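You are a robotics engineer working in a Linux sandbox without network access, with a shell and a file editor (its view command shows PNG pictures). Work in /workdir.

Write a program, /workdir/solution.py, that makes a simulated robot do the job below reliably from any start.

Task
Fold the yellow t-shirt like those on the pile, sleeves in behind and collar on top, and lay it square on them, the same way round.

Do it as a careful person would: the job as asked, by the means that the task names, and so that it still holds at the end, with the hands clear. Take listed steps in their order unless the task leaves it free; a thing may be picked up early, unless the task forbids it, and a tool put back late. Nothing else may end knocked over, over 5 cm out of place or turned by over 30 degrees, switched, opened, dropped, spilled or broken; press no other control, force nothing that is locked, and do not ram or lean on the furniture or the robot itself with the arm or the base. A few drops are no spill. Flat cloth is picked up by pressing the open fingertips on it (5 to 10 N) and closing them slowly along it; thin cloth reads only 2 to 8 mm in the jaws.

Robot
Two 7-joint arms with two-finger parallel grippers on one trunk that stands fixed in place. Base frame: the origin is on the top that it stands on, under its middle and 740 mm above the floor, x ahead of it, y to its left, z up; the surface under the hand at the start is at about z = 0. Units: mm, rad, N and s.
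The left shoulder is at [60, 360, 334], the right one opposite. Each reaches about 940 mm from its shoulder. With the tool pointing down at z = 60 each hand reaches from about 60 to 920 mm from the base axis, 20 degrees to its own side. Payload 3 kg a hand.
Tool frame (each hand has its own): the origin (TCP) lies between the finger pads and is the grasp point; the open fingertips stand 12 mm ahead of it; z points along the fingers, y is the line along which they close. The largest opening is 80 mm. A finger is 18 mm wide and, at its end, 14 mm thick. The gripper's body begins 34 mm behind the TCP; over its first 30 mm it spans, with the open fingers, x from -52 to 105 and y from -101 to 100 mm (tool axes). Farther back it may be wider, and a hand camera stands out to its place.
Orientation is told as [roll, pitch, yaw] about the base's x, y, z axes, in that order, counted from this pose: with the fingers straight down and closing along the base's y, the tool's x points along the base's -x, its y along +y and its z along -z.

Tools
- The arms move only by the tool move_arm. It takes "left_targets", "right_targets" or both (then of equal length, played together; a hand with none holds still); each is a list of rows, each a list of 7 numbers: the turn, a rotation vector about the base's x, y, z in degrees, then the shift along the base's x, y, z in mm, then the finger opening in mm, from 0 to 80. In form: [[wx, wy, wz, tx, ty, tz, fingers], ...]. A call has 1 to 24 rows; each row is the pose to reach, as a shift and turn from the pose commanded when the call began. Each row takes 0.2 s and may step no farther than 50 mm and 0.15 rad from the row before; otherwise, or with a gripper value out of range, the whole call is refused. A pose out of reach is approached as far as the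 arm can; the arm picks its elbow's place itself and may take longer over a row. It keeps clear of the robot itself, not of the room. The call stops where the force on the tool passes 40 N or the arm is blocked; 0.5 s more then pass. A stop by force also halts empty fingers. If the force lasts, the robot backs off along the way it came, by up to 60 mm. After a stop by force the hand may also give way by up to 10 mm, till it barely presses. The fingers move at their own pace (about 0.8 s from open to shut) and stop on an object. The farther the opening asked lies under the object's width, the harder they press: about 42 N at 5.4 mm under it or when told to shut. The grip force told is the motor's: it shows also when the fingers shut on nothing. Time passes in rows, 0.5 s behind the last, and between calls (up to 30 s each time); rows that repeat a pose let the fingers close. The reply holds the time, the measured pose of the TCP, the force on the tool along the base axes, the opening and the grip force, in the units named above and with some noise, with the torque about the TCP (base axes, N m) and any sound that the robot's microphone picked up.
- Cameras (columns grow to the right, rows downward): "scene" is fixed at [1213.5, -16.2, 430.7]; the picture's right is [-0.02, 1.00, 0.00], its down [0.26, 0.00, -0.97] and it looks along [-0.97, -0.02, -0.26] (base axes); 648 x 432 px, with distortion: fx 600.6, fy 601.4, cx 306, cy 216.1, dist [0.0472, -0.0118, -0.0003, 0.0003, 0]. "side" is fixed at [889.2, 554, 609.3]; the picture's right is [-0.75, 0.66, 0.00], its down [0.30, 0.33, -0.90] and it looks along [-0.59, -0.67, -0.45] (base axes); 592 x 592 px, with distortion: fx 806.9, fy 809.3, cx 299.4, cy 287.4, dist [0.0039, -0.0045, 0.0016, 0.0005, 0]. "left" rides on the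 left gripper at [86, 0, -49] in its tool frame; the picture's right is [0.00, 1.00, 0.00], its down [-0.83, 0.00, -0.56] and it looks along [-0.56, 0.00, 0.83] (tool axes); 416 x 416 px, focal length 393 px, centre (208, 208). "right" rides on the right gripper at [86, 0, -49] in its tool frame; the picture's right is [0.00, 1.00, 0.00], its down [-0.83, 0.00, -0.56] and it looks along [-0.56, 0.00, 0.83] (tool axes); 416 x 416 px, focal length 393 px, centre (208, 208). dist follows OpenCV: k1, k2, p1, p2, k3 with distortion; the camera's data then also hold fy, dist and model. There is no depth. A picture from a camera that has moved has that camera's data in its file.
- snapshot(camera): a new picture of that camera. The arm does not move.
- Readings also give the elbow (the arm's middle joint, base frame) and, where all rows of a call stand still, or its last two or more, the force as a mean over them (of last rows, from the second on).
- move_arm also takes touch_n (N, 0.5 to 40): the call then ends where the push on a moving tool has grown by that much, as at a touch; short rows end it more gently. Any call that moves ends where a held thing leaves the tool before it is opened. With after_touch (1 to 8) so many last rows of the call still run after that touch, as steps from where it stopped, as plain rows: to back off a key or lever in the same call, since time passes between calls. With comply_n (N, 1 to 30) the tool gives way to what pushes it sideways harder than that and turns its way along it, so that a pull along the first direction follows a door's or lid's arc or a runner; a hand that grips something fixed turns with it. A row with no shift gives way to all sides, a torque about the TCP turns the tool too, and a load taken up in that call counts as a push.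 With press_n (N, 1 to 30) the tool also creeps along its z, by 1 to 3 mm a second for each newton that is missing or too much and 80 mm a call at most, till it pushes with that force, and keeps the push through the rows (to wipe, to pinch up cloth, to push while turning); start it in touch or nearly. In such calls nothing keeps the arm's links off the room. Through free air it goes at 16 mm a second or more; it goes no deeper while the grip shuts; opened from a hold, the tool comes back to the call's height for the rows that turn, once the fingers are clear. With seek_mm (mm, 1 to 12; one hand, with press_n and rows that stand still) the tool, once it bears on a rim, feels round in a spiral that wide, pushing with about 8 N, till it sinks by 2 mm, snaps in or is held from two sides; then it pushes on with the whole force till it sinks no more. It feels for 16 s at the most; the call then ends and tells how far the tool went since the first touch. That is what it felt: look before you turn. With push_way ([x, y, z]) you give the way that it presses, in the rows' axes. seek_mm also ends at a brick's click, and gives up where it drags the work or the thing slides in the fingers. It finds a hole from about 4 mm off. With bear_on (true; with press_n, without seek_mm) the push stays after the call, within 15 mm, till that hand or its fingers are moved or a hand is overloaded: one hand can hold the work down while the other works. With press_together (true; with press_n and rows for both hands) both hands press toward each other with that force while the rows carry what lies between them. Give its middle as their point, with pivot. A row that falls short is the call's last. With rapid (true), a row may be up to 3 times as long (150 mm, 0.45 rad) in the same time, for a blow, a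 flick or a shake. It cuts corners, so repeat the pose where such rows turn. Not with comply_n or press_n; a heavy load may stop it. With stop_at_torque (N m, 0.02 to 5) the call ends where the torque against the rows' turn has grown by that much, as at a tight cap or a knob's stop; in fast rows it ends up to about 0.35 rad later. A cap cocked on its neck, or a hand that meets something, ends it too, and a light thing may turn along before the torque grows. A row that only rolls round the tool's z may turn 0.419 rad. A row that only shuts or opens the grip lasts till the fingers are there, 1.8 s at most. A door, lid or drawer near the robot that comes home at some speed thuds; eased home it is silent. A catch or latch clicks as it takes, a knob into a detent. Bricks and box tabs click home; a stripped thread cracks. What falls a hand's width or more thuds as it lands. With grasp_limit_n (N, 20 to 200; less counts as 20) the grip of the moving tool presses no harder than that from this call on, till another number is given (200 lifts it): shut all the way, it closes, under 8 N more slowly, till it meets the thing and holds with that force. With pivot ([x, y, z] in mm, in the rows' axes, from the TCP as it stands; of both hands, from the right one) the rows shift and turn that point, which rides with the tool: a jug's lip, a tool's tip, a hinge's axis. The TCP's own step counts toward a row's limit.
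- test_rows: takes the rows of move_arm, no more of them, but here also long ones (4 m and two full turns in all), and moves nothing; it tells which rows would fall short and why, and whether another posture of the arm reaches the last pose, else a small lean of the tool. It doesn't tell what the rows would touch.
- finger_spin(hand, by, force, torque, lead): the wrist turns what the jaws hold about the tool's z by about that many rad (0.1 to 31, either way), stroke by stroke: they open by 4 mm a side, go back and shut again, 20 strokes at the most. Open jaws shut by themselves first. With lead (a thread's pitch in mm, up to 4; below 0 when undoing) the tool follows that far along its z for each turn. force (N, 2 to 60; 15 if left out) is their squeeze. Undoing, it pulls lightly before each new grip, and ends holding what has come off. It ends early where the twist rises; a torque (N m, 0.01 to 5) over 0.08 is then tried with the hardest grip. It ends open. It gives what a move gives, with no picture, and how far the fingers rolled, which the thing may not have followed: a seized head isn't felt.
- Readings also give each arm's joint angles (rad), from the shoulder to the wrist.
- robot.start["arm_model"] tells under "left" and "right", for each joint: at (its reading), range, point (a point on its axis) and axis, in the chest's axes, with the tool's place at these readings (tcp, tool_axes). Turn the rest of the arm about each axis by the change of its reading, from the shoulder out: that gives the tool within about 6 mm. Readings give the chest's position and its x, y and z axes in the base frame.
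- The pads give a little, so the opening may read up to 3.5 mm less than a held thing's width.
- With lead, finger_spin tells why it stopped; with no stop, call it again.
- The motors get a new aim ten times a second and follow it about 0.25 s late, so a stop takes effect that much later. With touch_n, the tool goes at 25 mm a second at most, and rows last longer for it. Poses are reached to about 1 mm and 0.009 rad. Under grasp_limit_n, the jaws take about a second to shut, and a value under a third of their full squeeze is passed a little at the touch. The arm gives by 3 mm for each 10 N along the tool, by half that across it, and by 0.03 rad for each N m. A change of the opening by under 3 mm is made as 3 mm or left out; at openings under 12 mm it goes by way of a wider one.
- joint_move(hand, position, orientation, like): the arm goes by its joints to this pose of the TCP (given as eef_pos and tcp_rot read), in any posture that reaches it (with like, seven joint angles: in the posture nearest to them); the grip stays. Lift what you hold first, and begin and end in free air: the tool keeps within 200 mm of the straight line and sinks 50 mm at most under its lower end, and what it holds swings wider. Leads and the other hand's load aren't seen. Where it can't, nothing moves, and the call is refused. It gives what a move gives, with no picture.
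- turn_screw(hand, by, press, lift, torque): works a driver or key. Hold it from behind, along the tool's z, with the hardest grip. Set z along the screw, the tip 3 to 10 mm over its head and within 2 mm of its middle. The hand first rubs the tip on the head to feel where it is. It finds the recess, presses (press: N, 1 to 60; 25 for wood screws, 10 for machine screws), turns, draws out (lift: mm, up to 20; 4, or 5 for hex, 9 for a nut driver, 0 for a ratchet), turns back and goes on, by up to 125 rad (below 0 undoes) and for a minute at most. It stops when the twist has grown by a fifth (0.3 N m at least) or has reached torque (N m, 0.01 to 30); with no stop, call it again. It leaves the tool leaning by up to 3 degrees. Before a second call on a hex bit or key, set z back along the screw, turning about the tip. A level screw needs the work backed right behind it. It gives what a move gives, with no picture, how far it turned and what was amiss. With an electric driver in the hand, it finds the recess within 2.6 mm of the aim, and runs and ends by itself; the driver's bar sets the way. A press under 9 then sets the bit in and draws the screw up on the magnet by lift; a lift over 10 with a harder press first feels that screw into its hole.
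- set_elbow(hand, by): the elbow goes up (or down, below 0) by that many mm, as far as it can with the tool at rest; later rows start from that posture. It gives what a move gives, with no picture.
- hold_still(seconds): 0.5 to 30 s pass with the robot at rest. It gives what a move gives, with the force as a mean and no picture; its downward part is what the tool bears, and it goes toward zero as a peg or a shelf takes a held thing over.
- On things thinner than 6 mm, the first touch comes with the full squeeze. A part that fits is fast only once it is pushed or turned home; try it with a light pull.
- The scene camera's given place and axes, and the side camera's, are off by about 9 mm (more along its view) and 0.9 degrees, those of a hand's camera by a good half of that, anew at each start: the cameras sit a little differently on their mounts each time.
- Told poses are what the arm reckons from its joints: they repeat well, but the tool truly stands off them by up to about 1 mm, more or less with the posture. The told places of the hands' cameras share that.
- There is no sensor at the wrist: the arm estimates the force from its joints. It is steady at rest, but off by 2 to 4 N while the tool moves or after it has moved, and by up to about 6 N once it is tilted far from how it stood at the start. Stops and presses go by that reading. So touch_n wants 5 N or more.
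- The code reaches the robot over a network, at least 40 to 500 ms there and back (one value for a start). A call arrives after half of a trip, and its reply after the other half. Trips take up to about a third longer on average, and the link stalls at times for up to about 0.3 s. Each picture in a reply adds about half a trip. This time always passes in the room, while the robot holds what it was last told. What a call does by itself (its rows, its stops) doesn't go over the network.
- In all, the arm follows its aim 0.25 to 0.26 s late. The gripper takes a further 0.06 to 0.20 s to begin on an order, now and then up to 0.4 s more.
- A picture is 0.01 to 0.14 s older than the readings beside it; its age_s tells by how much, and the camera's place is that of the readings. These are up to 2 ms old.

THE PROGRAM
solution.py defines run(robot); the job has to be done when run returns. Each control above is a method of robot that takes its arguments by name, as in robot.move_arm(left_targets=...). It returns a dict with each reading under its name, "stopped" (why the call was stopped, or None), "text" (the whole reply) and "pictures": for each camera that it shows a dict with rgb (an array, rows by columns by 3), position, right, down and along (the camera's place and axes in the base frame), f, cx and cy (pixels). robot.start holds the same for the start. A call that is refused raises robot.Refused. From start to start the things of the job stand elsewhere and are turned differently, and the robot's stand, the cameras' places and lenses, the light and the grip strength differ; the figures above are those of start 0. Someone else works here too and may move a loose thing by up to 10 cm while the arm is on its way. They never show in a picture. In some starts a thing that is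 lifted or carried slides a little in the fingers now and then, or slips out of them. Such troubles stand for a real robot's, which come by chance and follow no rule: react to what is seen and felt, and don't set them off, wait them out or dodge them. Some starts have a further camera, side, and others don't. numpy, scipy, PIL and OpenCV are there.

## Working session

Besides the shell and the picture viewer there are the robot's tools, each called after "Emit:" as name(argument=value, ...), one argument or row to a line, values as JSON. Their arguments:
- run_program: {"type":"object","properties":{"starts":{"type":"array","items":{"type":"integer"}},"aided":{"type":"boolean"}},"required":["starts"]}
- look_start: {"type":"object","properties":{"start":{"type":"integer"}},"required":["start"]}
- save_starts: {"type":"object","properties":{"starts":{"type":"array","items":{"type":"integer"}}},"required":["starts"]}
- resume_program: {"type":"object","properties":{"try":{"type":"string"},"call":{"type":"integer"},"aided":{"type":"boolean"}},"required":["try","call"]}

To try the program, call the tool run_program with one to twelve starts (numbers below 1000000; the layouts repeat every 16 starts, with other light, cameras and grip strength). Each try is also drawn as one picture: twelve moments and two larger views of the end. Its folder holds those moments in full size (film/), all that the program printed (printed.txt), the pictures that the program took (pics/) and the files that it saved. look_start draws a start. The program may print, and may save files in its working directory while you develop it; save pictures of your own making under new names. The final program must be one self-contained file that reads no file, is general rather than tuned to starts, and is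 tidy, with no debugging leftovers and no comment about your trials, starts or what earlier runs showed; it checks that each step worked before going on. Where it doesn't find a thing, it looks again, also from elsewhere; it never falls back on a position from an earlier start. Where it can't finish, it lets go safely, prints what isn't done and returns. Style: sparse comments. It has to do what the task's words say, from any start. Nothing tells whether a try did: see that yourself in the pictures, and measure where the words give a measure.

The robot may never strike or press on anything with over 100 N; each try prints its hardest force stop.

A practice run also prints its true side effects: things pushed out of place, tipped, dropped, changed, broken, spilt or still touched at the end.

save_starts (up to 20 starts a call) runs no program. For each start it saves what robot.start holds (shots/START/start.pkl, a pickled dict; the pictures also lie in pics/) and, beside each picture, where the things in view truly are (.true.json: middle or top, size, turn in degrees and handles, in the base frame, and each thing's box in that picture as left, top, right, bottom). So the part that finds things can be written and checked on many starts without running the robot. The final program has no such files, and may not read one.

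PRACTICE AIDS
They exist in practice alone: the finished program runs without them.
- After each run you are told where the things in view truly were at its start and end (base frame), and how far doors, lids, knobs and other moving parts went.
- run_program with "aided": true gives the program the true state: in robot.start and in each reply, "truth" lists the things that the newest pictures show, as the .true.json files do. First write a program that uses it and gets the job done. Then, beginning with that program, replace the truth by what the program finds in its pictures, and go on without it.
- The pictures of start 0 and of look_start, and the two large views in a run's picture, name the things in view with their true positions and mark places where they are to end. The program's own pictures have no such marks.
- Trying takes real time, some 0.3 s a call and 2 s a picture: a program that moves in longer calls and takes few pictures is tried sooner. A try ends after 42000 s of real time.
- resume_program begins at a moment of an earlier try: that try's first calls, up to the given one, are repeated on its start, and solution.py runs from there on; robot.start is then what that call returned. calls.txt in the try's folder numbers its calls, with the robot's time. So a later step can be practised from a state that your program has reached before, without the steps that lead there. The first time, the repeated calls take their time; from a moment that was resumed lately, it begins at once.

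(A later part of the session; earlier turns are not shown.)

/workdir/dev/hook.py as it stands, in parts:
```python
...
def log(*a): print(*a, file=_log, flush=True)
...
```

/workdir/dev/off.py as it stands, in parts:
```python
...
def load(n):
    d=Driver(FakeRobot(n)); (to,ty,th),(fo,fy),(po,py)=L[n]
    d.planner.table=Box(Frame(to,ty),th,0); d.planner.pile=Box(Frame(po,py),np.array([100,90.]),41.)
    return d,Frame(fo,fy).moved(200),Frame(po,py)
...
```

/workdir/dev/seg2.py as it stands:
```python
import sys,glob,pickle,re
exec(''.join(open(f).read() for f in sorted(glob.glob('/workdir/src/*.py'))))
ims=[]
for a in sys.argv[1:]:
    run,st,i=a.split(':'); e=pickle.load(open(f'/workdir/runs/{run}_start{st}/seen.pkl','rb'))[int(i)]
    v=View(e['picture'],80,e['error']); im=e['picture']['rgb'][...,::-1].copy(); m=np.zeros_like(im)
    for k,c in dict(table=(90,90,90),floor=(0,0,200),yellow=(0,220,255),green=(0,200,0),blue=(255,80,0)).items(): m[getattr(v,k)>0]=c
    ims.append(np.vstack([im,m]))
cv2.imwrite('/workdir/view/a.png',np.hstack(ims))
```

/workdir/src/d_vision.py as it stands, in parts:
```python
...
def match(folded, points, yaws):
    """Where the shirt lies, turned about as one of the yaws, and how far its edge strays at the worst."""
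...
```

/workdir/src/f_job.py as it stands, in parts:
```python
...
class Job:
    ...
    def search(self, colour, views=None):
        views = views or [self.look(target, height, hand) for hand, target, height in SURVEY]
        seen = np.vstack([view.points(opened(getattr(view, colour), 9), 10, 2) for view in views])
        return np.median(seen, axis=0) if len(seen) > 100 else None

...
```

View /workdir/view/a.png

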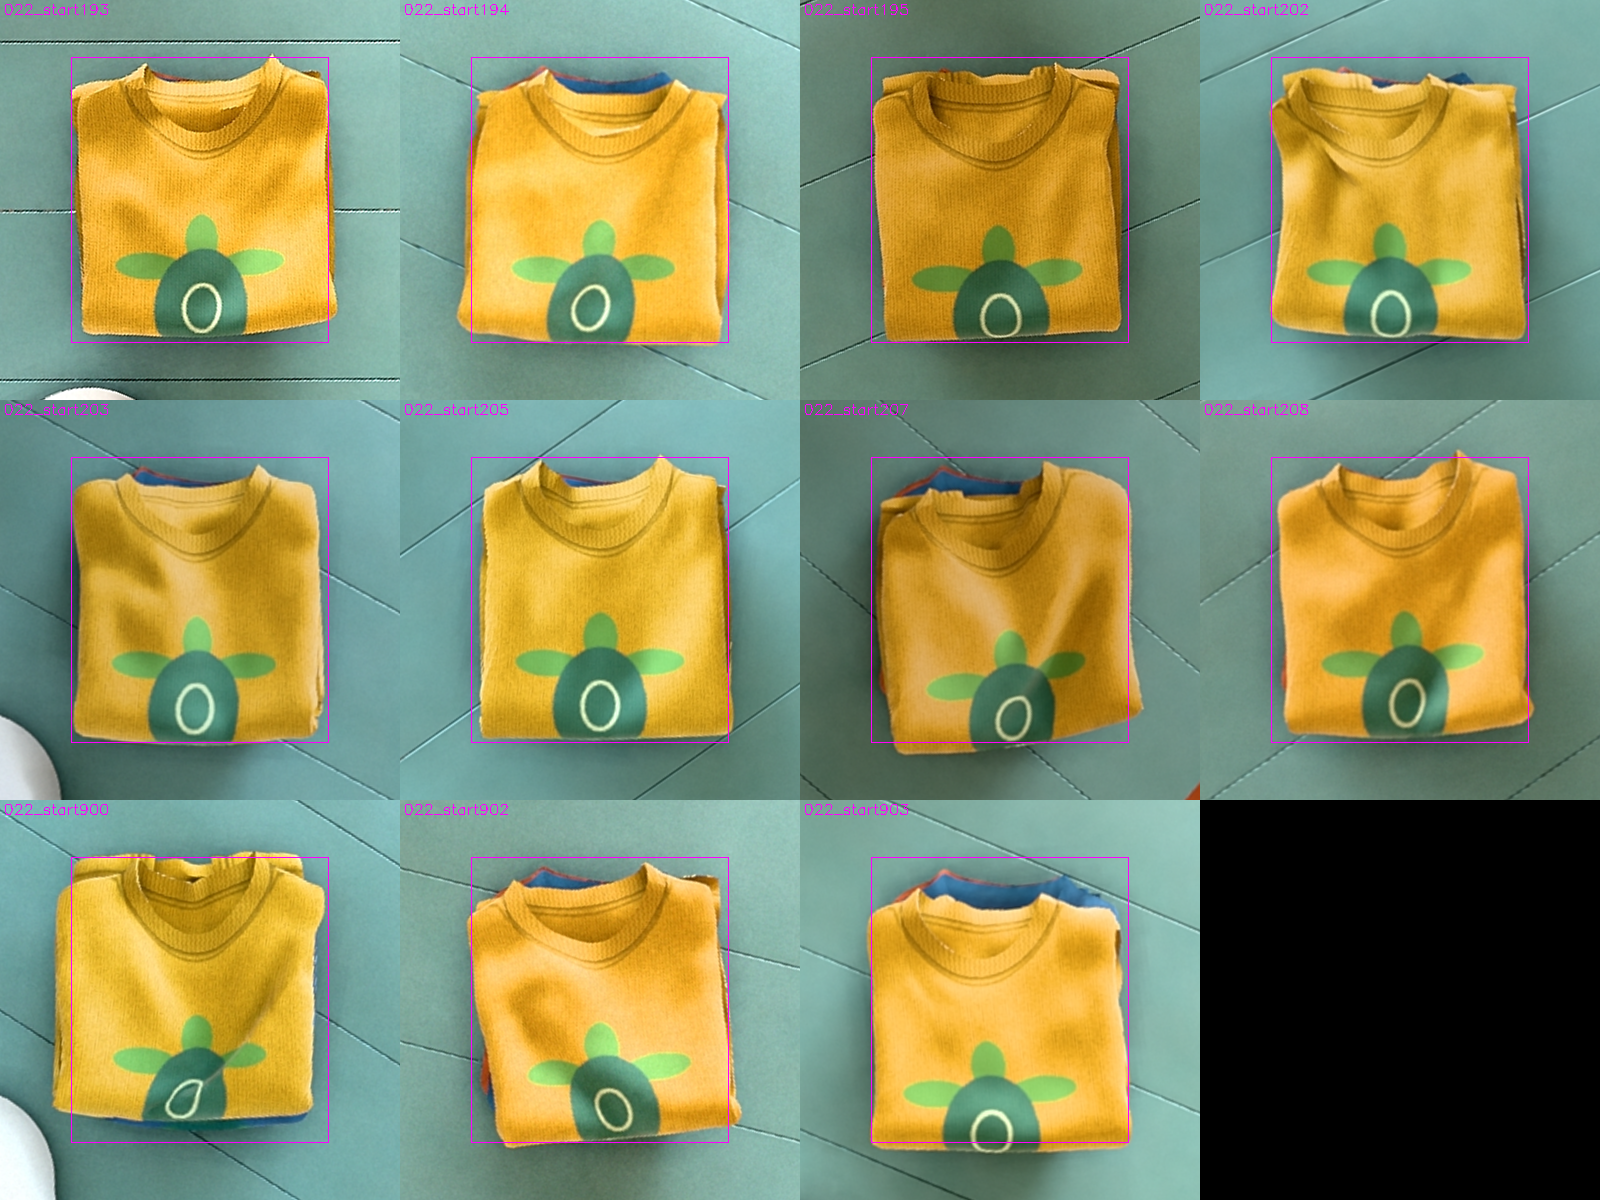

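```bash
cd /workdir; sed -n '/INJECT/,$p' runs/022_start910/log.txt | cut -c1-200; echo; grep -B7 -A6 STOP runs/022_start193/log.txt | cut -c1-420; python3 dev/seg2.py 022:910:4 022:910:5
```

```text
INJECT fold_sides
#56 move_arm 2  fold_sides/perform/perform t=135.1 (3s) 
       l [580.4, 229.3, 17.3] [   3.    0. -167.] F [-1.8, 1.9, -1.3] op 31.7 q [-0.23  0.62  0.4   2.22 -0.52  0.36 -2.34]
       r [317.0, 239.7, 17.8] [  3.   0. 161.] F [2.4, -2.0, 0.4] op 31.7 q [ 0.73  0.89  0.48  1.69 -0.56  0.76 -1.31]
#57 move_arm 3 7 fold_sides/perform/perform/settle t=136.6 (14s) 
       l [581.3, 228.2, 13.6] [   3.    0. -167.] F [-3.5, 2.4, 8.5] op 31.5 q [-0.21  0.63  0.38  2.21 -0.52  0.37 -2.33]
       r [316.4, 239.4, 14.1] [  3.   0. 161.] F [1.2, -4.3, 6.5] op 31.3 q [ 0.74  0.9   0.47  1.69 -0.56  0.75 -1.3 ]
#58 move_arm 3 7 fold_sides/perform/perform/settle t=138.1 (26s) 
       l [581.3, 228.3, 13.8] [   3.    0. -168.] F [-1.3, 0.5, 7.7] op 31.3 q [-0.22  0.63  0.39  2.21 -0.52  0.36 -2.34]
       r [316.5, 239.4, 14.1] [  3.  -0. 161.] F [-0.6, -3.2, 8.9] op 31.3 q [ 0.73  0.9   0.48  1.69 -0.56  0.75 -1.31]
#59 move_arm 7 7 fold_sides/perform/perform t=140.4 (38s) 
       l [583.4, 217.8, 14.0] [   3.    0. -167.] F [-0.5, 3.2, 7.6] op 4.9 q [-0.21  0.64  0.39  2.2  -0.52  0.36 -2.32]
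       r [312.6, 227.4, 14.4] [  3.  -0. 161.] F [1.4, 1.3, 7.5] op 2.3 q [ 0.72  0.87  0.48  1.74 -0.57  0.73 -1.3 ]
#60 move_arm 12  fold_sides/perform/perform t=143.8 (51s) 
       l [520.4, 10.2, 24.9] [-11.  -9. 136.] F [-0.9, 1.6, -0.7] op 0.0 q [ 0.17  0.76  0.54  1.91 -0.81  0.87 -2.69]
       r [288.8, 153.8, 26.7] [ -7.   4. 164.] F [0.9, -0.7, 2.6] op 2.3 q [ 0.73  0.63  0.36  2.16 -0.8   0.35 -1.11]
#61 move_arm 13  fold_sides/perform/perform t=147.4 (52s) 
       l [583.4, 215.9, 18.1] [   3.   -0. -168.] F [-1.3, -0.4, 0.6] op 0.0 q [-0.22  0.64  0.42  2.19 -0.52  0.39 -2.33]
       r [312.1, 227.0, 17.5] [  3.  -0. 161.] F [1.4, -2.4, 2.0] op 2.3 q [ 0.71  0.86  0.48  1.76 -0.57  0.72 -1.3 ]
#62 move_arm 5  fold_sides/perform/perform t=149.3 (22s) 
       l [580.4, 229.0, 18.7] [   3.    0. -167.] F [-1.0, -1.0, -2.4] op 32.2 q [-0.23  0.62  0.4   2.22 -0.52  0.38 -2.33]
       r [316.7, 238.8, 18.3] [  3.   0. 161.] F [-0.8, -3.5, 0.6] op 31.5 q [ 0.73  0.89  0.48  1.69 -0.56  0.76 -1.3 ]
#63 move_arm 6  fold_sides/perform/perform/lift t=151.5 (14s) 
       l [581.0, 230.2, 252.7] [   7.   -5. -168.] F [-1.5, 2.0, -2.3] op 32.2 q [-0.57  0.11  0.78  2.18  0.08  0.92 -2.76]
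       r [315.5, 237.3, 252.6] [ -4.   3. 161.] F [2.2, -2.9, -1.2] op 31.5 q [ 0.58  0.43  0.67  1.82 -0.39  0.95 -1.39]
#64 move_arm 14  fold_sides/perform/perform/lift t=155.3 (3s) 
       l [521.6, 231.6, 311.9] [   6.   -6. -159.] F [-0.1, 0.6, -3.0] op 32.2 q [-0.55 -0.22  0.74  2.3   0.33  1.07 -2.76]
       r [338.8, -230.2, 311.3] [-5. -2. 96.] F [0.8, 0.2, 1.0] op 31.5 q [ 0.2  -0.85  0.22  2.86  0.22  1.04 -1.42]
PERFORMED False
#67 move_arm 1  fold_sides t=163.5 (1s) 
       l [445.1, -0.0, 491.2] [  0.  34. -85.] F [0.48, 0.36, -4.16] op 79.9 q [ 0.84  0.24  0.07  1.33 -0.37  2.06 -0.65]
FOUND 5 yellow fold_sides call 68
MATCH (1,) [435.  62.] -18.3 stray 44.0 [126, 135, 135, 152, 131]

       r [475.5, -254.6, 18.3] [-0.  0. 59.] F [-0.1, -0.6, -0.2] op 80.0 q [ 0.24  0.4   0.    2.58 -0.03  0.15 -0.75]
#45 move_arm 3 7 fold_sides/bring/slide/settle t=78.9 (9s) 
       l [536.7, -12.5, 14.9] [  0.  -0. -17.] F [0.0, 0.8, 4.5] op 80.0 q [ 0.65  0.7   0.01  1.97 -0.02  0.48  0.38]
       r [474.8, -254.0, 14.2] [ 0.  0. 59.] F [-1.3, -1.9, 4.8] op 80.0 q [ 0.23  0.42  0.02  2.58 -0.02  0.15 -0.76]
#46 move_arm 3 7 fold_sides/bring/slide/settle t=80.2 (15s) 
       l [536.6, -11.8, 14.4] [  0.   0. -17.] F [-0.3, -0.3, 8.0] op 80.0 q [ 0.65  0.7   0.01  1.96 -0.02  0.48  0.37]
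       r [474.8, -254.0, 14.3] [ 0. -0. 59.] F [0.7, -1.8, 5.0] op 79.8 q [ 0.22  0.42  0.02  2.58 -0.02  0.14 -0.77]
#47 move_arm 4 7 fold_sides/bring/slide t=81.4 (17s) STOP stopped in row 3 (right hand): the force on the tool passed its limit at 52 N (the readings are from after the stop); the commanded pose is now the measured one
       l [545.4, -12.5, 15.0] [  0.   0. -17.] F [-2.6, 0.9, 3.5] op 80.0 q [ 0.64  0.71  0.01  1.93 -0.01  0.5   0.37]
       r [484.0, -254.7, 15.2] [ 1. -0. 59.] F [-0.9, 0.1, -0.4] op 80.0 q [ 0.2   0.43  0.03  2.55 -0.02  0.17 -0.78]
MOVE FAILED fold_sides/bring/slide
#48 move_arm 3 7 fold_sides/bring/slide/settle t=82.7 (22s) 
       l [546.5, -12.5, 14.7] [ -0.  -0. -17.] F [-1.6, -2.0, 6.7] op 80.0 q [ 0.64  0.71  0.01  1.93 -0.02  0.5   0.36]
       r [486.1, -254.3, 13.9] [ 0. -0. 59.] F [-3.1, -0.8, 9.1] op 80.0 q [ 0.21  0.43  0.02  2.55 -0.02  0.17 -0.77]
#49 move_arm 3 7 fold_sides/bring/slide/settle t=83.9 (24s) 
       l [546.5, -12.3, 14.7] [ -0.  -0. -17.] F [-1.3, -2.8, 7.5] op 80.0 q [ 0.64  0.71  0.01  1.93 -0.02  0.49  0.36]
       r [484.8, -254.3, 14.7] [ 0.  0. 59.] F [0.2, -0.7, 1.6] op 79.8 q [ 0.23  0.43  0.01  2.55 -0.03  0.17 -0.76]
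#50 move_arm 3 7 fold_sides/bring/slide t=85.0 (23s) STOP stopped in row 2 (right hand): the force on the tool passed its limit at 52 N (the readings are from after the stop); the commanded pose is now the measured one
       l [549.9, -12.5, 14.8] [ -0.   0. -17.] F [-0.2, 0.1, 5.0] op 80.0 q [ 0.64  0.72  0.01  1.92 -0.02  0.5   0.36]
       r [487.7, -254.4, 14.3] [ 0.  0. 59.] F [-0.6, 0.5, 3.7] op 80.0 q [ 0.22  0.43  0.02  2.54 -0.03  0.18 -0.77]
MOVE FAILED fold_sides/bring/slide
#51 move_arm 3 7 fold_sides/bring/slide/settle t=86.2 (26s) 
       l [546.8, -12.1, 14.7] [ -0.  -0. -17.] F [0.2, 0.3, 7.0] op 80.0 q [ 0.64  0.71  0.01  1.93 -0.02  0.5   0.36]
       r [486.2, -254.1, 14.2] [ 0. -0. 59.] F [1.6, -1.5, 8.2] op 79.6 q [ 0.22  0.43  0.02  2.55 -0.03  0.16 -0.76]
--
       r [444.1, -329.9, 88.0] [  3.   0. -46.] F [-0.1, -1.0, 0.2] op 32.2 q [-0.04  0.09  0.12  2.79  0.09  0.24  0.78]
#84 move_arm 2  fold_sides/perform/perform t=150.7 (3s) 
       l [217.2, -194.7, 17.8] [  3.   0. -14.] F [-0.7, 0.3, 0.2] op 33.1 q [ 1.25  0.64  0.04  2.04 -0.11  0.51  1.14]
       r [444.9, -331.2, 18.2] [  2.  -1. -45.] F [-1.6, -1.8, -1.9] op 32.2 q [ 0.08  0.36 -0.    2.73  0.02  0.02  0.84]
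#85 move_arm 3 7 fold_sides/perform/perform/settle t=152.0 (13s) 
       l [217.4, -195.0, 13.5] [  3.  -0. -14.] F [-0.8, -0.1, 7.2] op 33.1 q [ 1.25  0.65  0.04  2.04 -0.11  0.48  1.14]
       r [445.1, -329.8, 14.0] [  2.  -2. -45.] F [0.0, -2.3, 2.9] op 32.0 q [ 0.09  0.38 -0.01  2.73  0.03 -0.    0.85]
#86 move_arm 3 7 fold_sides/perform/perform/settle t=152.9 (13s) STOP stopped in row 2 (right hand): the force on the tool passed its limit at 54 N (the readings are from after the stop); the commanded pose is now the measured one
       l [217.5, -194.9, 13.7] [  3.  -0. -14.] F [0.6, -1.5, 3.4] op 33.1 q [ 1.25  0.65  0.04  2.04 -0.11  0.49  1.14]
       r [444.9, -329.5, 15.0] [  2.  -1. -45.] F [-1.7, 0.8, 0.1] op 32.2 q [ 0.09  0.37 -0.    2.73  0.03  0.    0.85]
MOVE FAILED fold_sides/perform/perform/settle
#87 move_arm 3 7 fold_sides/perform/perform/settle t=154.2 (17s) 
       l [217.4, -195.1, 13.5] [  3.  -0. -14.] F [-1.13, -1.07, 7.35] op 33.1 q [ 1.25  0.65  0.04  2.04 -0.11  0.49  1.14]
       r [445.6, -329.8, 14.6] [  1.  -3. -45.] F [-0.82, 1.08, 6.99] op 32.0 q [ 0.18  0.38 -0.07  2.73  0.02  0.    0.87]
```

View /workdir/view/a.png

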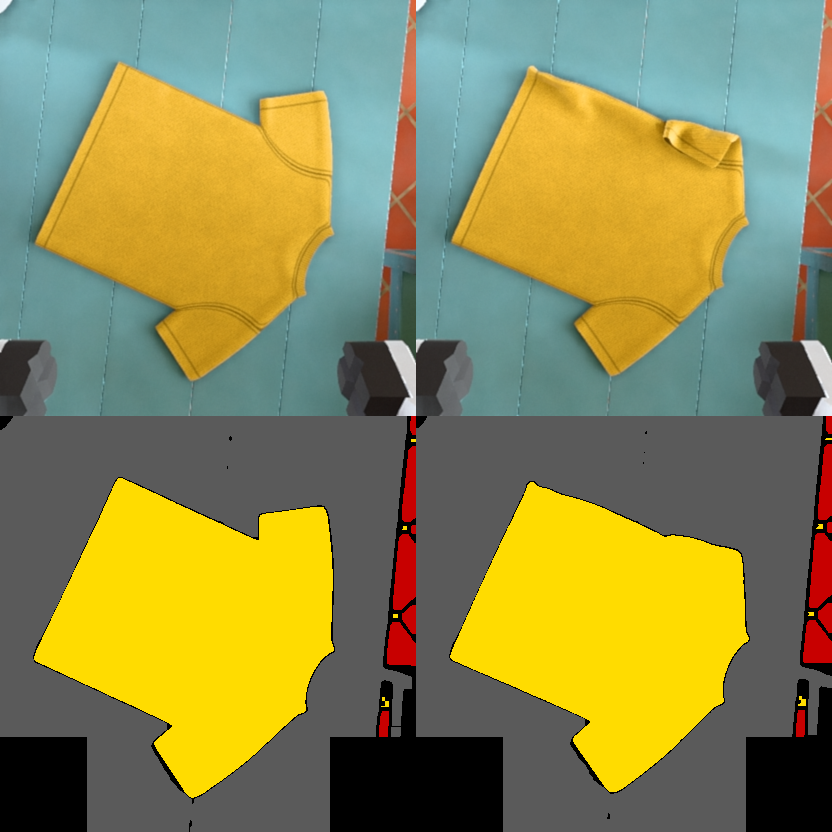

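```bash
cd /workdir; python3 dev/sv.py 022 207,202,903,208 fold,lay,square 235
```

```text
(no output)
```

View /workdir/view/a.png

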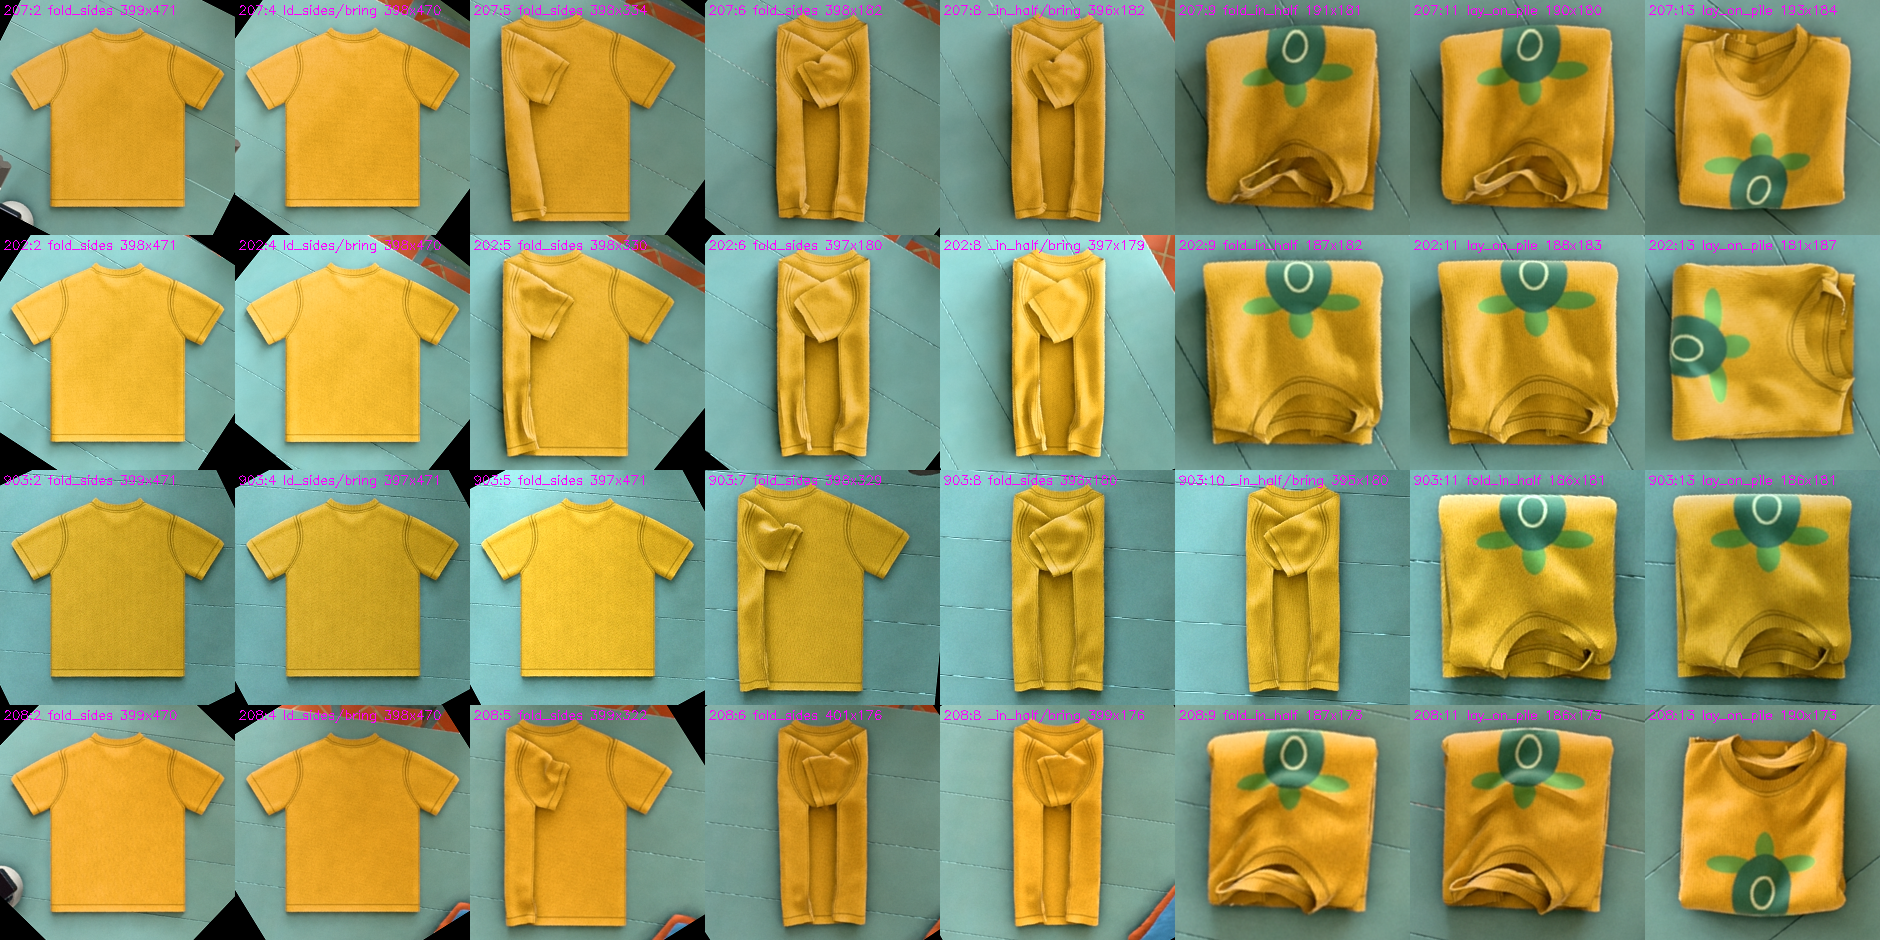

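View /workdir/runs/022_start207/film.png

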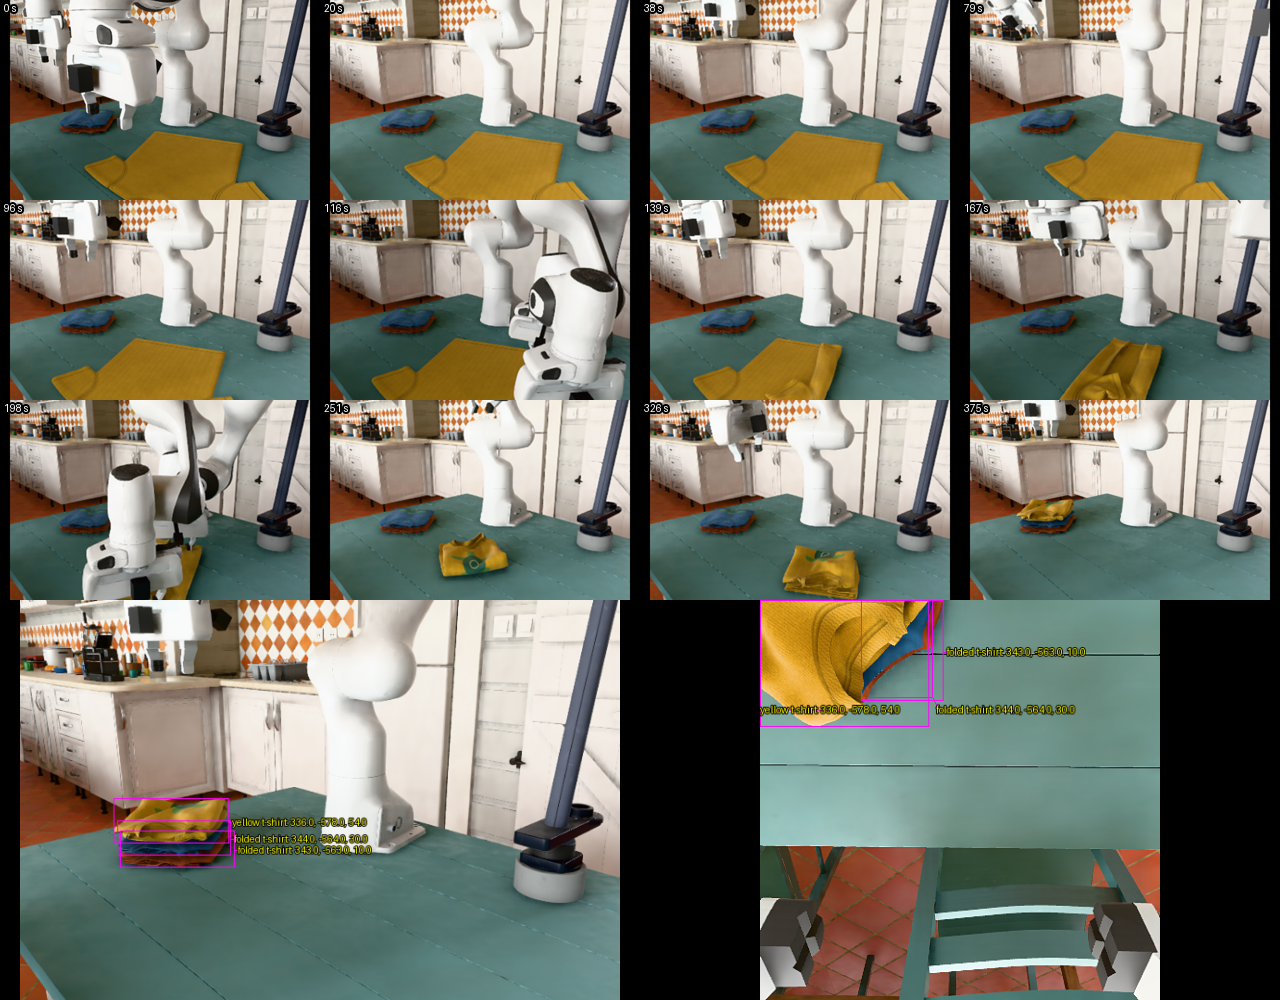

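```bash
cd /workdir; python3 - <<'EOF'
import pickle,glob
for f in sorted(glob.glob('/workdir/runs/0[12][82]_start*/seen.pkl')):
    S=pickle.load(open(f,'rb')); e=S[-1]
    if 'square' not in e['where']: continue
    t=[t for t in e['truth'] if 'yellow' in t['name']]
    print(f.split('/')[-2], t[0]['top_z'], t[0]['centre'][2], t[0]['lies_open'], end=' | ')
print(); print(e['truth'])
EOF
```

```text
018_start17 80.0 52.0 0.31 | 018_start18 72.0 53.0 0.28 | 018_start19 81.0 55.0 0.26 | 018_start20 76.0 53.0 0.28 | 018_start21 79.0 54.0 0.27 | 018_start23 77.0 54.0 0.27 | 018_start25 78.0 54.0 0.27 | 018_start26 80.0 54.0 0.27 | 018_start27 74.0 54.0 0.27 | 018_start28 74.0 53.0 0.27 | 018_start29 74.0 54.0 0.27 | 018_start30 74.0 54.0 0.28 | 022_start193 74.0 53.0 0.27 | 022_start194 81.0 53.0 0.28 | 022_start195 72.0 53.0 0.27 | 022_start202 78.0 54.0 0.26 | 022_start203 82.0 54.0 0.27 | 022_start205 73.0 53.0 0.28 | 022_start207 80.0 54.0 0.27 | 022_start208 85.0 55.0 0.26 | 022_start900 78.0 53.0 0.29 | 022_start902 78.0 53.0 0.26 | 022_start903 76.0 56.0 0.26 | 
[{'name': 'yellow t-shirt', 'centre': [435.0, 47.0, 3.0], 'corners': [[197.0, -29.0, 2.0], [465.0, -198.0, 2.0], [610.0, 165.0, 8.0], [294.0, 243.0, 9.0]], 'top_z': 33.0, 'own_corners': [[197.0, -29.0, 2.0], [294.0, 243.0, 9.0], [581.0, 129.0, 12.0], [465.0, -198.0, 2.0]], 'lies_open': 0.99, 'neck': [608.0, -1.0, 2.0]}, {'name': 'folded t-shirt', 'centre': [324.0, -410.0, 30.0], 'size': [180.0, 199.0, 20.0], 'yaw': -66.0, 'tilt': 0, 'foot_top_z': [20.0, 41.0]}, {'name': 'folded t-shirt', 'centre': [326.0, -400.0, 10.0], 'size': [180.0, 199.0, 20.0], 'yaw': -69.0, 'tilt': 0, 'foot_top_z': [-2.0, 22.0]}]
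```

```bash
cd /workdir; ls runs/022_start207/film; python3 - <<'EOF'
import cv2,glob,numpy as np
ims=[]
for st in (193,194,195,202,203,205,207,208):
    fs=sorted(glob.glob(f'/workdir/runs/022_start{st}/film/*'))
    f=[x for x in fs if 'end' not in x][-1]; im=cv2.imread(f)
    hsv=cv2.cvtColor(im,cv2.COLOR_BGR2HSV); m=((hsv[...,0]>17)&(hsv[...,0]<28)&(hsv[...,1]>150)).astype(np.uint8); m[:im.shape[0]//3]=0
    m=cv2.morphologyEx(m,cv2.MORPH_OPEN,np.ones((5,5)))
    n,l,s,c=cv2.connectedComponentsWithStats(m); k=1+s[1:,4].argmax(); x,y=c[k].astype(int)
    im=cv2.copyMakeBorder(im,100,100,100,100,0)[y+100-45:y+100+65,x+100-80:x+100+80]
    ims.append(cv2.resize(im,None,fx=3,fy=3,interpolation=cv2.INTER_CUBIC)); print(f)
cv2.imwrite('/workdir/view/a.png',np.vstack([np.hstack(ims[:4]),np.hstack(ims[4:])]))
EOF
```

```text
00_0s.png
01_20s.png
02_38s.png
03_79s.png
04_96s.png
05_116s.png
06_139s.png
07_167s.png
08_198s.png
09_251s.png
10_326s.png
11_375s.png
/workdir/runs/022_start193/film/11_341s.png
/workdir/runs/022_start194/film/11_369s.png
/workdir/runs/022_start195/film/11_359s.png
/workdir/runs/022_start202/film/11_414s.png
/workdir/runs/022_start203/film/11_359s.png
/workdir/runs/022_start205/film/11_367s.png
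/workdir/runs/022_start207/film/11_375s.png
/workdir/runs/022_start208/film/11_335s.png
```

View /workdir/view/a.png

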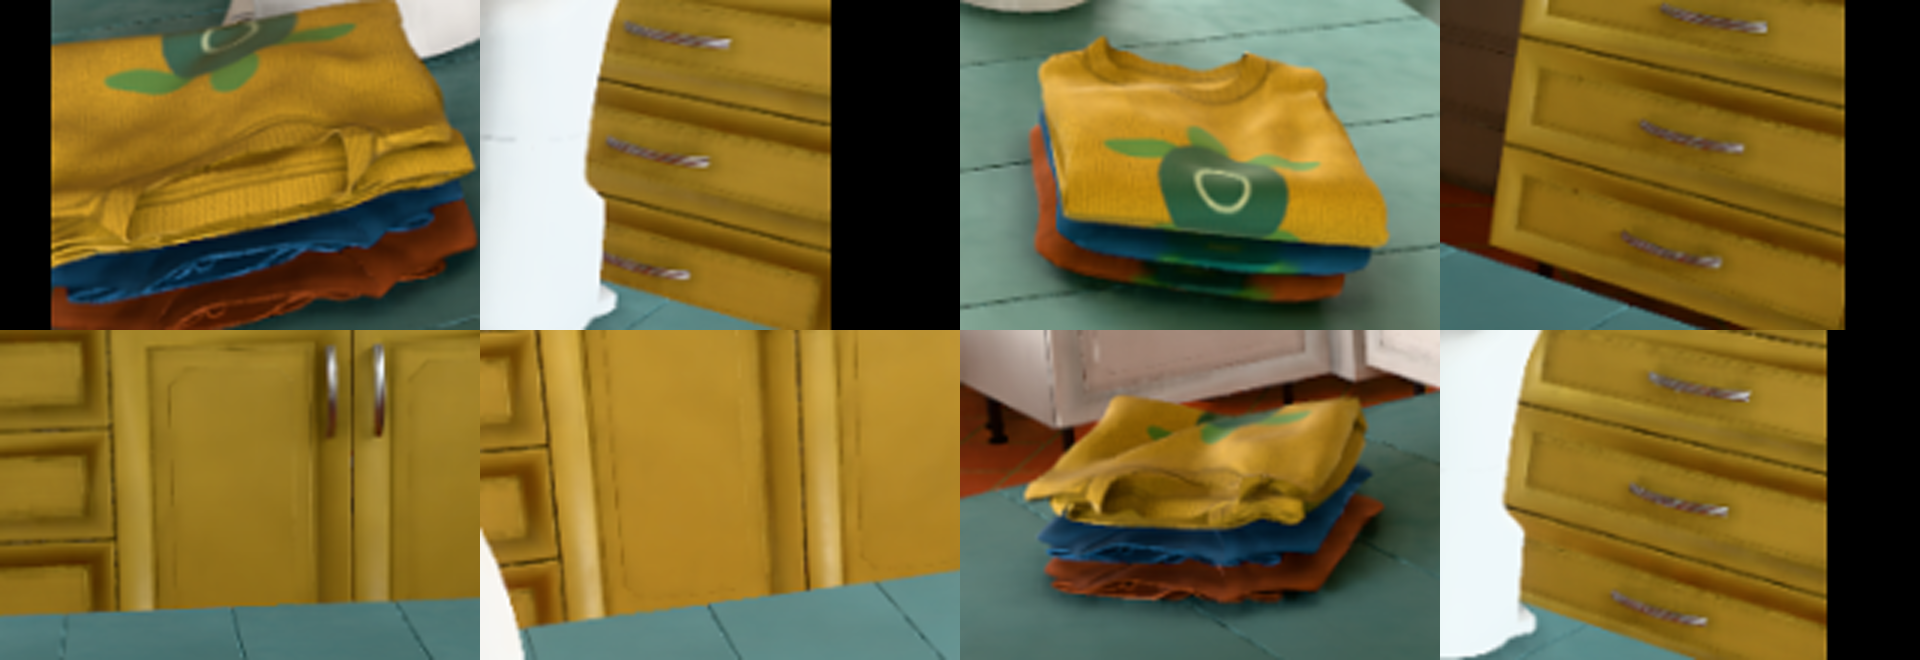

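```bash
cd /workdir; python3 - <<'EOF'
import pickle,glob
for f in sorted(glob.glob('/workdir/runs/0[12][82]_start*/seen.pkl')):
    S=pickle.load(open(f,'rb')); out=[]
    for e in S:
        if e['colour']!='yellow' or 'get_b' in e['where']: continue
        t=[t for t in e['truth'] if 'yellow' in t['name']][0]
        w=e['where']; k={'fold_sides':'s','fold_in_half':'h','lay_on_pile':'l','square_up':'P'}[w.split('/')[0]]+("'" if 'bring' in w else '')
        out.append(f"{k}{t['top_z']-(41 if k=='P' else 0):.0f}")
    print(f.split('/')[-2], *out)
EOF
cat > dev/obl.py <<'EOF'
import cv2,glob,numpy as np,sys,json
ims=[]
for d in sys.argv[1:]:
    fs=sorted(glob.glob(f'/workdir/runs/{d}/film/*')); im=cv2.imread(fs[-1]); ims.append(cv2.resize(im,(640,int(640*im.shape[0]/im.shape[1])))[:420])
ims=[cv2.copyMakeBorder(i,0,420-len(i),0,0,0) for i in ims]
while len(ims)%3: ims.append(ims[0]*0)
cv2.imwrite('/workdir/view/a.png',np.vstack([np.hstack(ims[i:i+3]) for i in range(0,len(ims),3)]))
EOF
python3 dev/obl.py 022_start208 022_start203 022_start194 022_start202 018_start19 018_start26
```

```text
018_start17 s8 s'14 s25 s29 h'27 h39 l39 l38 P39
018_start18 s8 s'8 s19 s22 h'21 h36 l36 l35 P31
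018_start19 s8 s18 s18 s22 h'21 h38 l38 l38 P40
018_start20 s8 s32 s27 h36 l36 l38 P35
018_start21 s8 s18 s40 h'40 h46 l46 l45 P38
018_start23 s8 s'8 s30 s35 h'30 h37 l37 l37 P36
018_start25 s8 s24 s24 h'25 h36 l36 l34 l34 P37
018_start26 s9 s'8 s28 s26 h'26 h37 l37 l37 P39
018_start27 s9 s'8 s33 s27 h'26 h35 l35 l31 P33
018_start28 s9 s'8 s22 s26 h'25 h36 l36 l33 P33
018_start29 s8 s'8 s21 s27 h36 l36 l35 P33
018_start30 s8 s'8 s23 s31 h35 l35 l34 P33
022_start193 s8 s'8 s19 s23 h'23 h37 l37 l34 P33
022_start194 s8 s'8 s25 s25 h'25 h40 l40 l39 P40
022_start195 s8 s17 s24 h'24 h36 l36 l33 P31
022_start202 s9 s'8 s18 s25 h'25 h36 l36 l35 P37
022_start203 s9 s'8 s25 s30 h'27 h39 l39 l40 P41
022_start205 s8 s'8 s19 s26 h34 l34 l32 P32
022_start207 s8 s'8 s21 s28 h'27 h53 l53 l41 P39
022_start208 s8 s'8 s24 s33 h'33 h44 l44 l42 P44
022_start900 s8 s21 s33 h'36 h38 l38 l37 P36 P37
022_start902 s8 s20 s40 h40 l40 l38 P35 P38 P37
022_start903 s8 s'9 s9 s25 s25 h'25 h37 l37 l36 l40 P35
022_start910 s8 s'8 s33
```

View /workdir/view/a.png

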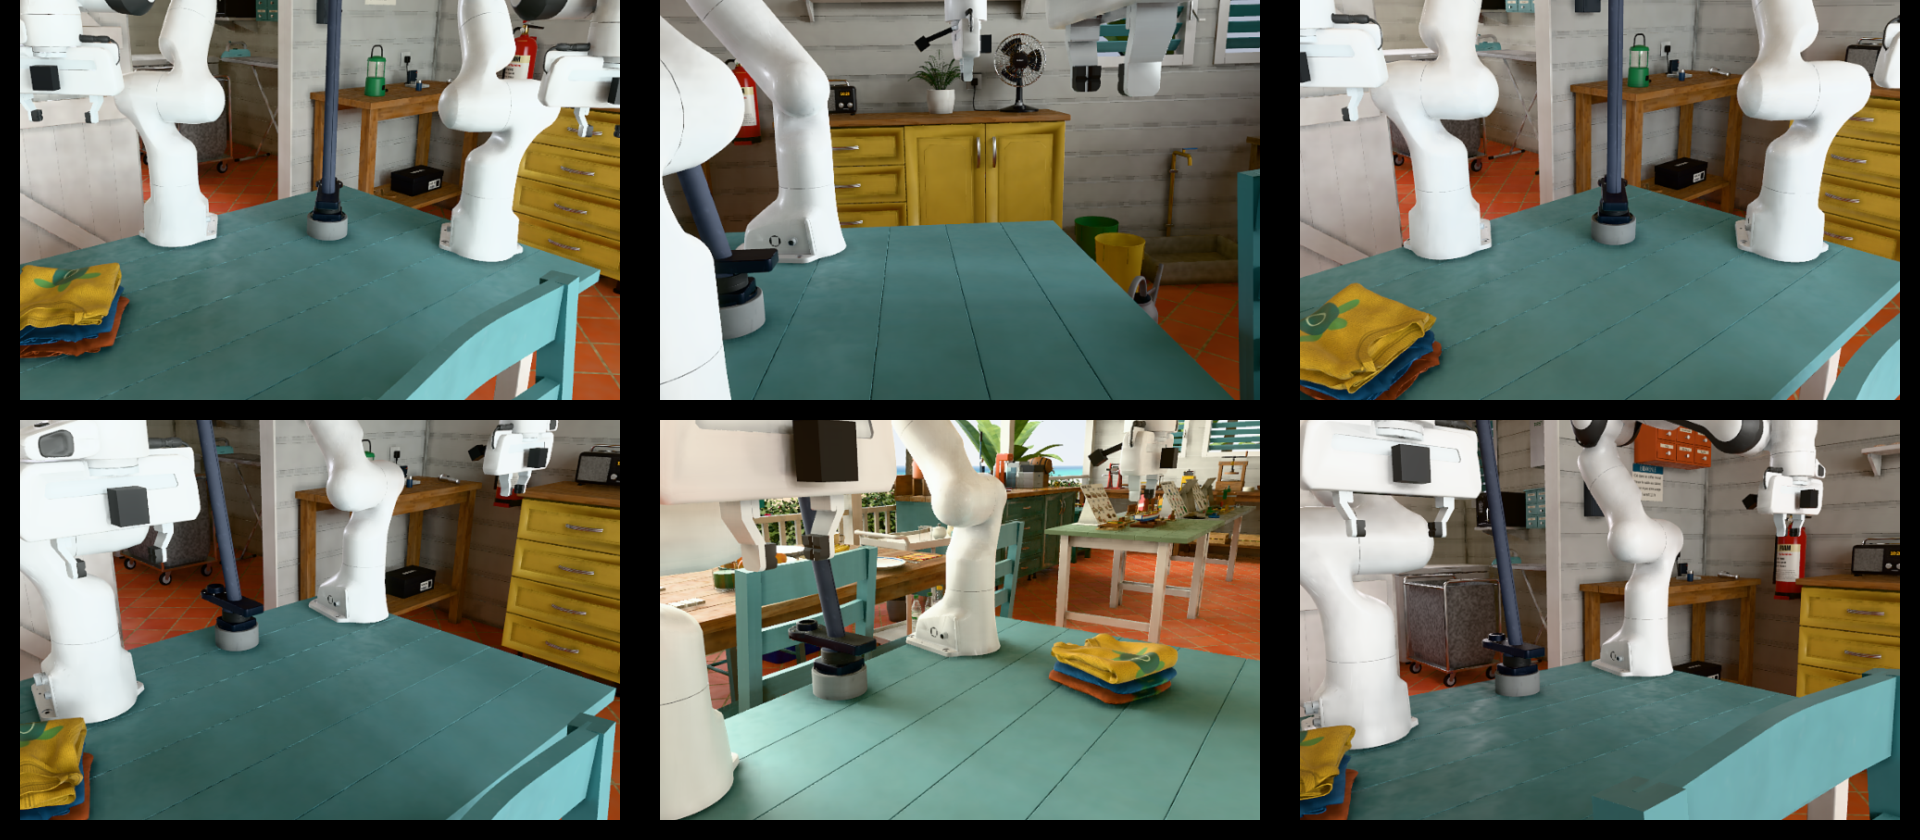

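```bash
cd /workdir; cat > dev/jam.py <<'EOF'
import re,glob,numpy as np
np.set_printoptions(suppress=True,precision=2,linewidth=200)
R=[]
for f in sorted(glob.glob('/workdir/runs/0[12]*/log.txt')):
    L=open(f).read().split('\n')
    for i,l in enumerate(L):
        m=re.match(r'#(\d+) move_arm (\d+) (\d+) (\S+)',l)
        if not m: continue
        for k in (1,2):
            h=re.match(r'\s+([lr]) \[(.*?)\] \[(.*?)\] F .* q \[(.*?)\]',L[i+k]) if i+k<len(L) else None
            if not h: break
            p=np.array(h[2].split(','),float); q=np.array(h[4].split(),float)
            reach=np.hypot(p[0]-60,p[1]-(360 if h[1]=='l' else -360))
            stop='STOP' in l and ('('+{'l':'left','r':'right'}[h[1]] in l or 'hand)' not in l)
            R.append((reach,q[5],q[3],stop))
            if stop: print(f.split('/')[-2],m[1],m[4][-28:],h[1],round(reach),q,re.search(r'at (\d+) N',l) and re.search(r'at (\d+) N',l)[1])
R=np.array(R,float)
for a,b in zip([-1,-.3,-.2,-.1,0,.1,.2,.3,.4,.5,.7,1],[-.3,-.2,-.1,0,.1,.2,.3,.4,.5,.7,1,3]):
    m=(R[:,1]>=a)&(R[:,1]<b); print('q6',a,b,m.sum(),int(R[m,3].sum()))
for a in range(300,600,25):
    m=(R[:,0]>=a)&(R[:,0]<a+25); print('reach',a,m.sum(),int(R[m,3].sum()))
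EOF
python3 dev/jam.py
```

```text
014_start0 113 fold_sides/perform r 385 [ 0.3  0.4 -0.1  2.7 -0.   0.2 -0.7] 54
014_start1 42 fold_sides/perform l 347 [ 0.8  0.3  0.1  2.8  0.1 -0.1  0.6] 44
014_start11 37 _sides/bring/slide/bear_down r 425 [ 0.5  0.4  0.   2.6 -0.   0.1 -0.8] 53
014_start12 52 fold_sides/perform l 374 [ 1.2  0.4  0.1  2.8 -0.1 -0.1 -1.5] 47
014_start2 68 fold_sides/perform/bear_down r 313 [ 0.3  0.3  0.1  2.9  0.1 -0.1 -3.5] 50
014_start2 83 fold_sides/perform r 310 [ 0.2  0.3  0.2  2.9  0.2 -0.1 -3.5] 60
014_start2 98 fold_sides/perform r 309 [ 0.3  0.3  0.1  2.9 -0.  -0.1 -3.4] 47
016_start12 40 fold_sides/bring/slide l 402 [ 0.66  0.39  0.01  2.66 -0.01  0.1  -0.76] 63
016_start12 42 fold_sides/bring/slide l 426 [ 0.66  0.41  0.    2.58 -0.02  0.15 -0.75] 60
016_start3 132 lay_on_pile/perform l 420 [ 0.57  0.46  0.17  2.71  0.26 -0.3  -1.55] 49
022_start193 47 fold_sides/bring/slide r 437 [ 0.2   0.43  0.03  2.55 -0.02  0.17 -0.78] 52
022_start193 50 fold_sides/bring/slide r 441 [ 0.22  0.43  0.02  2.54 -0.03  0.18 -0.77] 52
022_start193 86 sides/perform/perform/settle r 386 [ 0.09  0.37 -0.    2.73  0.03  0.    0.85] 54
022_start203 43 fold_sides/bring/slide l 426 [ 0.63  0.41  0.02  2.58 -0.02  0.14 -0.72] 50
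q6 -1 -0.3 2 0
q6 -0.3 -0.2 11 1
q6 -0.2 -0.1 25 0
q6 -0.1 0 113 5
q6 0 0.1 162 1
q6 0.1 0.2 320 6
q6 0.2 0.3 282 1
q6 0.3 0.4 307 0
q6 0.4 0.5 272 0
q6 0.5 0.7 360 0
q6 0.7 1 205 0
q6 1 3 17 0
reach 300 32 3
reach 325 53 1
reach 350 77 1
reach 375 128 2
reach 400 218 3
reach 425 204 4
reach 450 147 0
reach 475 130 0
reach 500 144 0
reach 525 138 0
reach 550 187 0
reach 575 182 0
```

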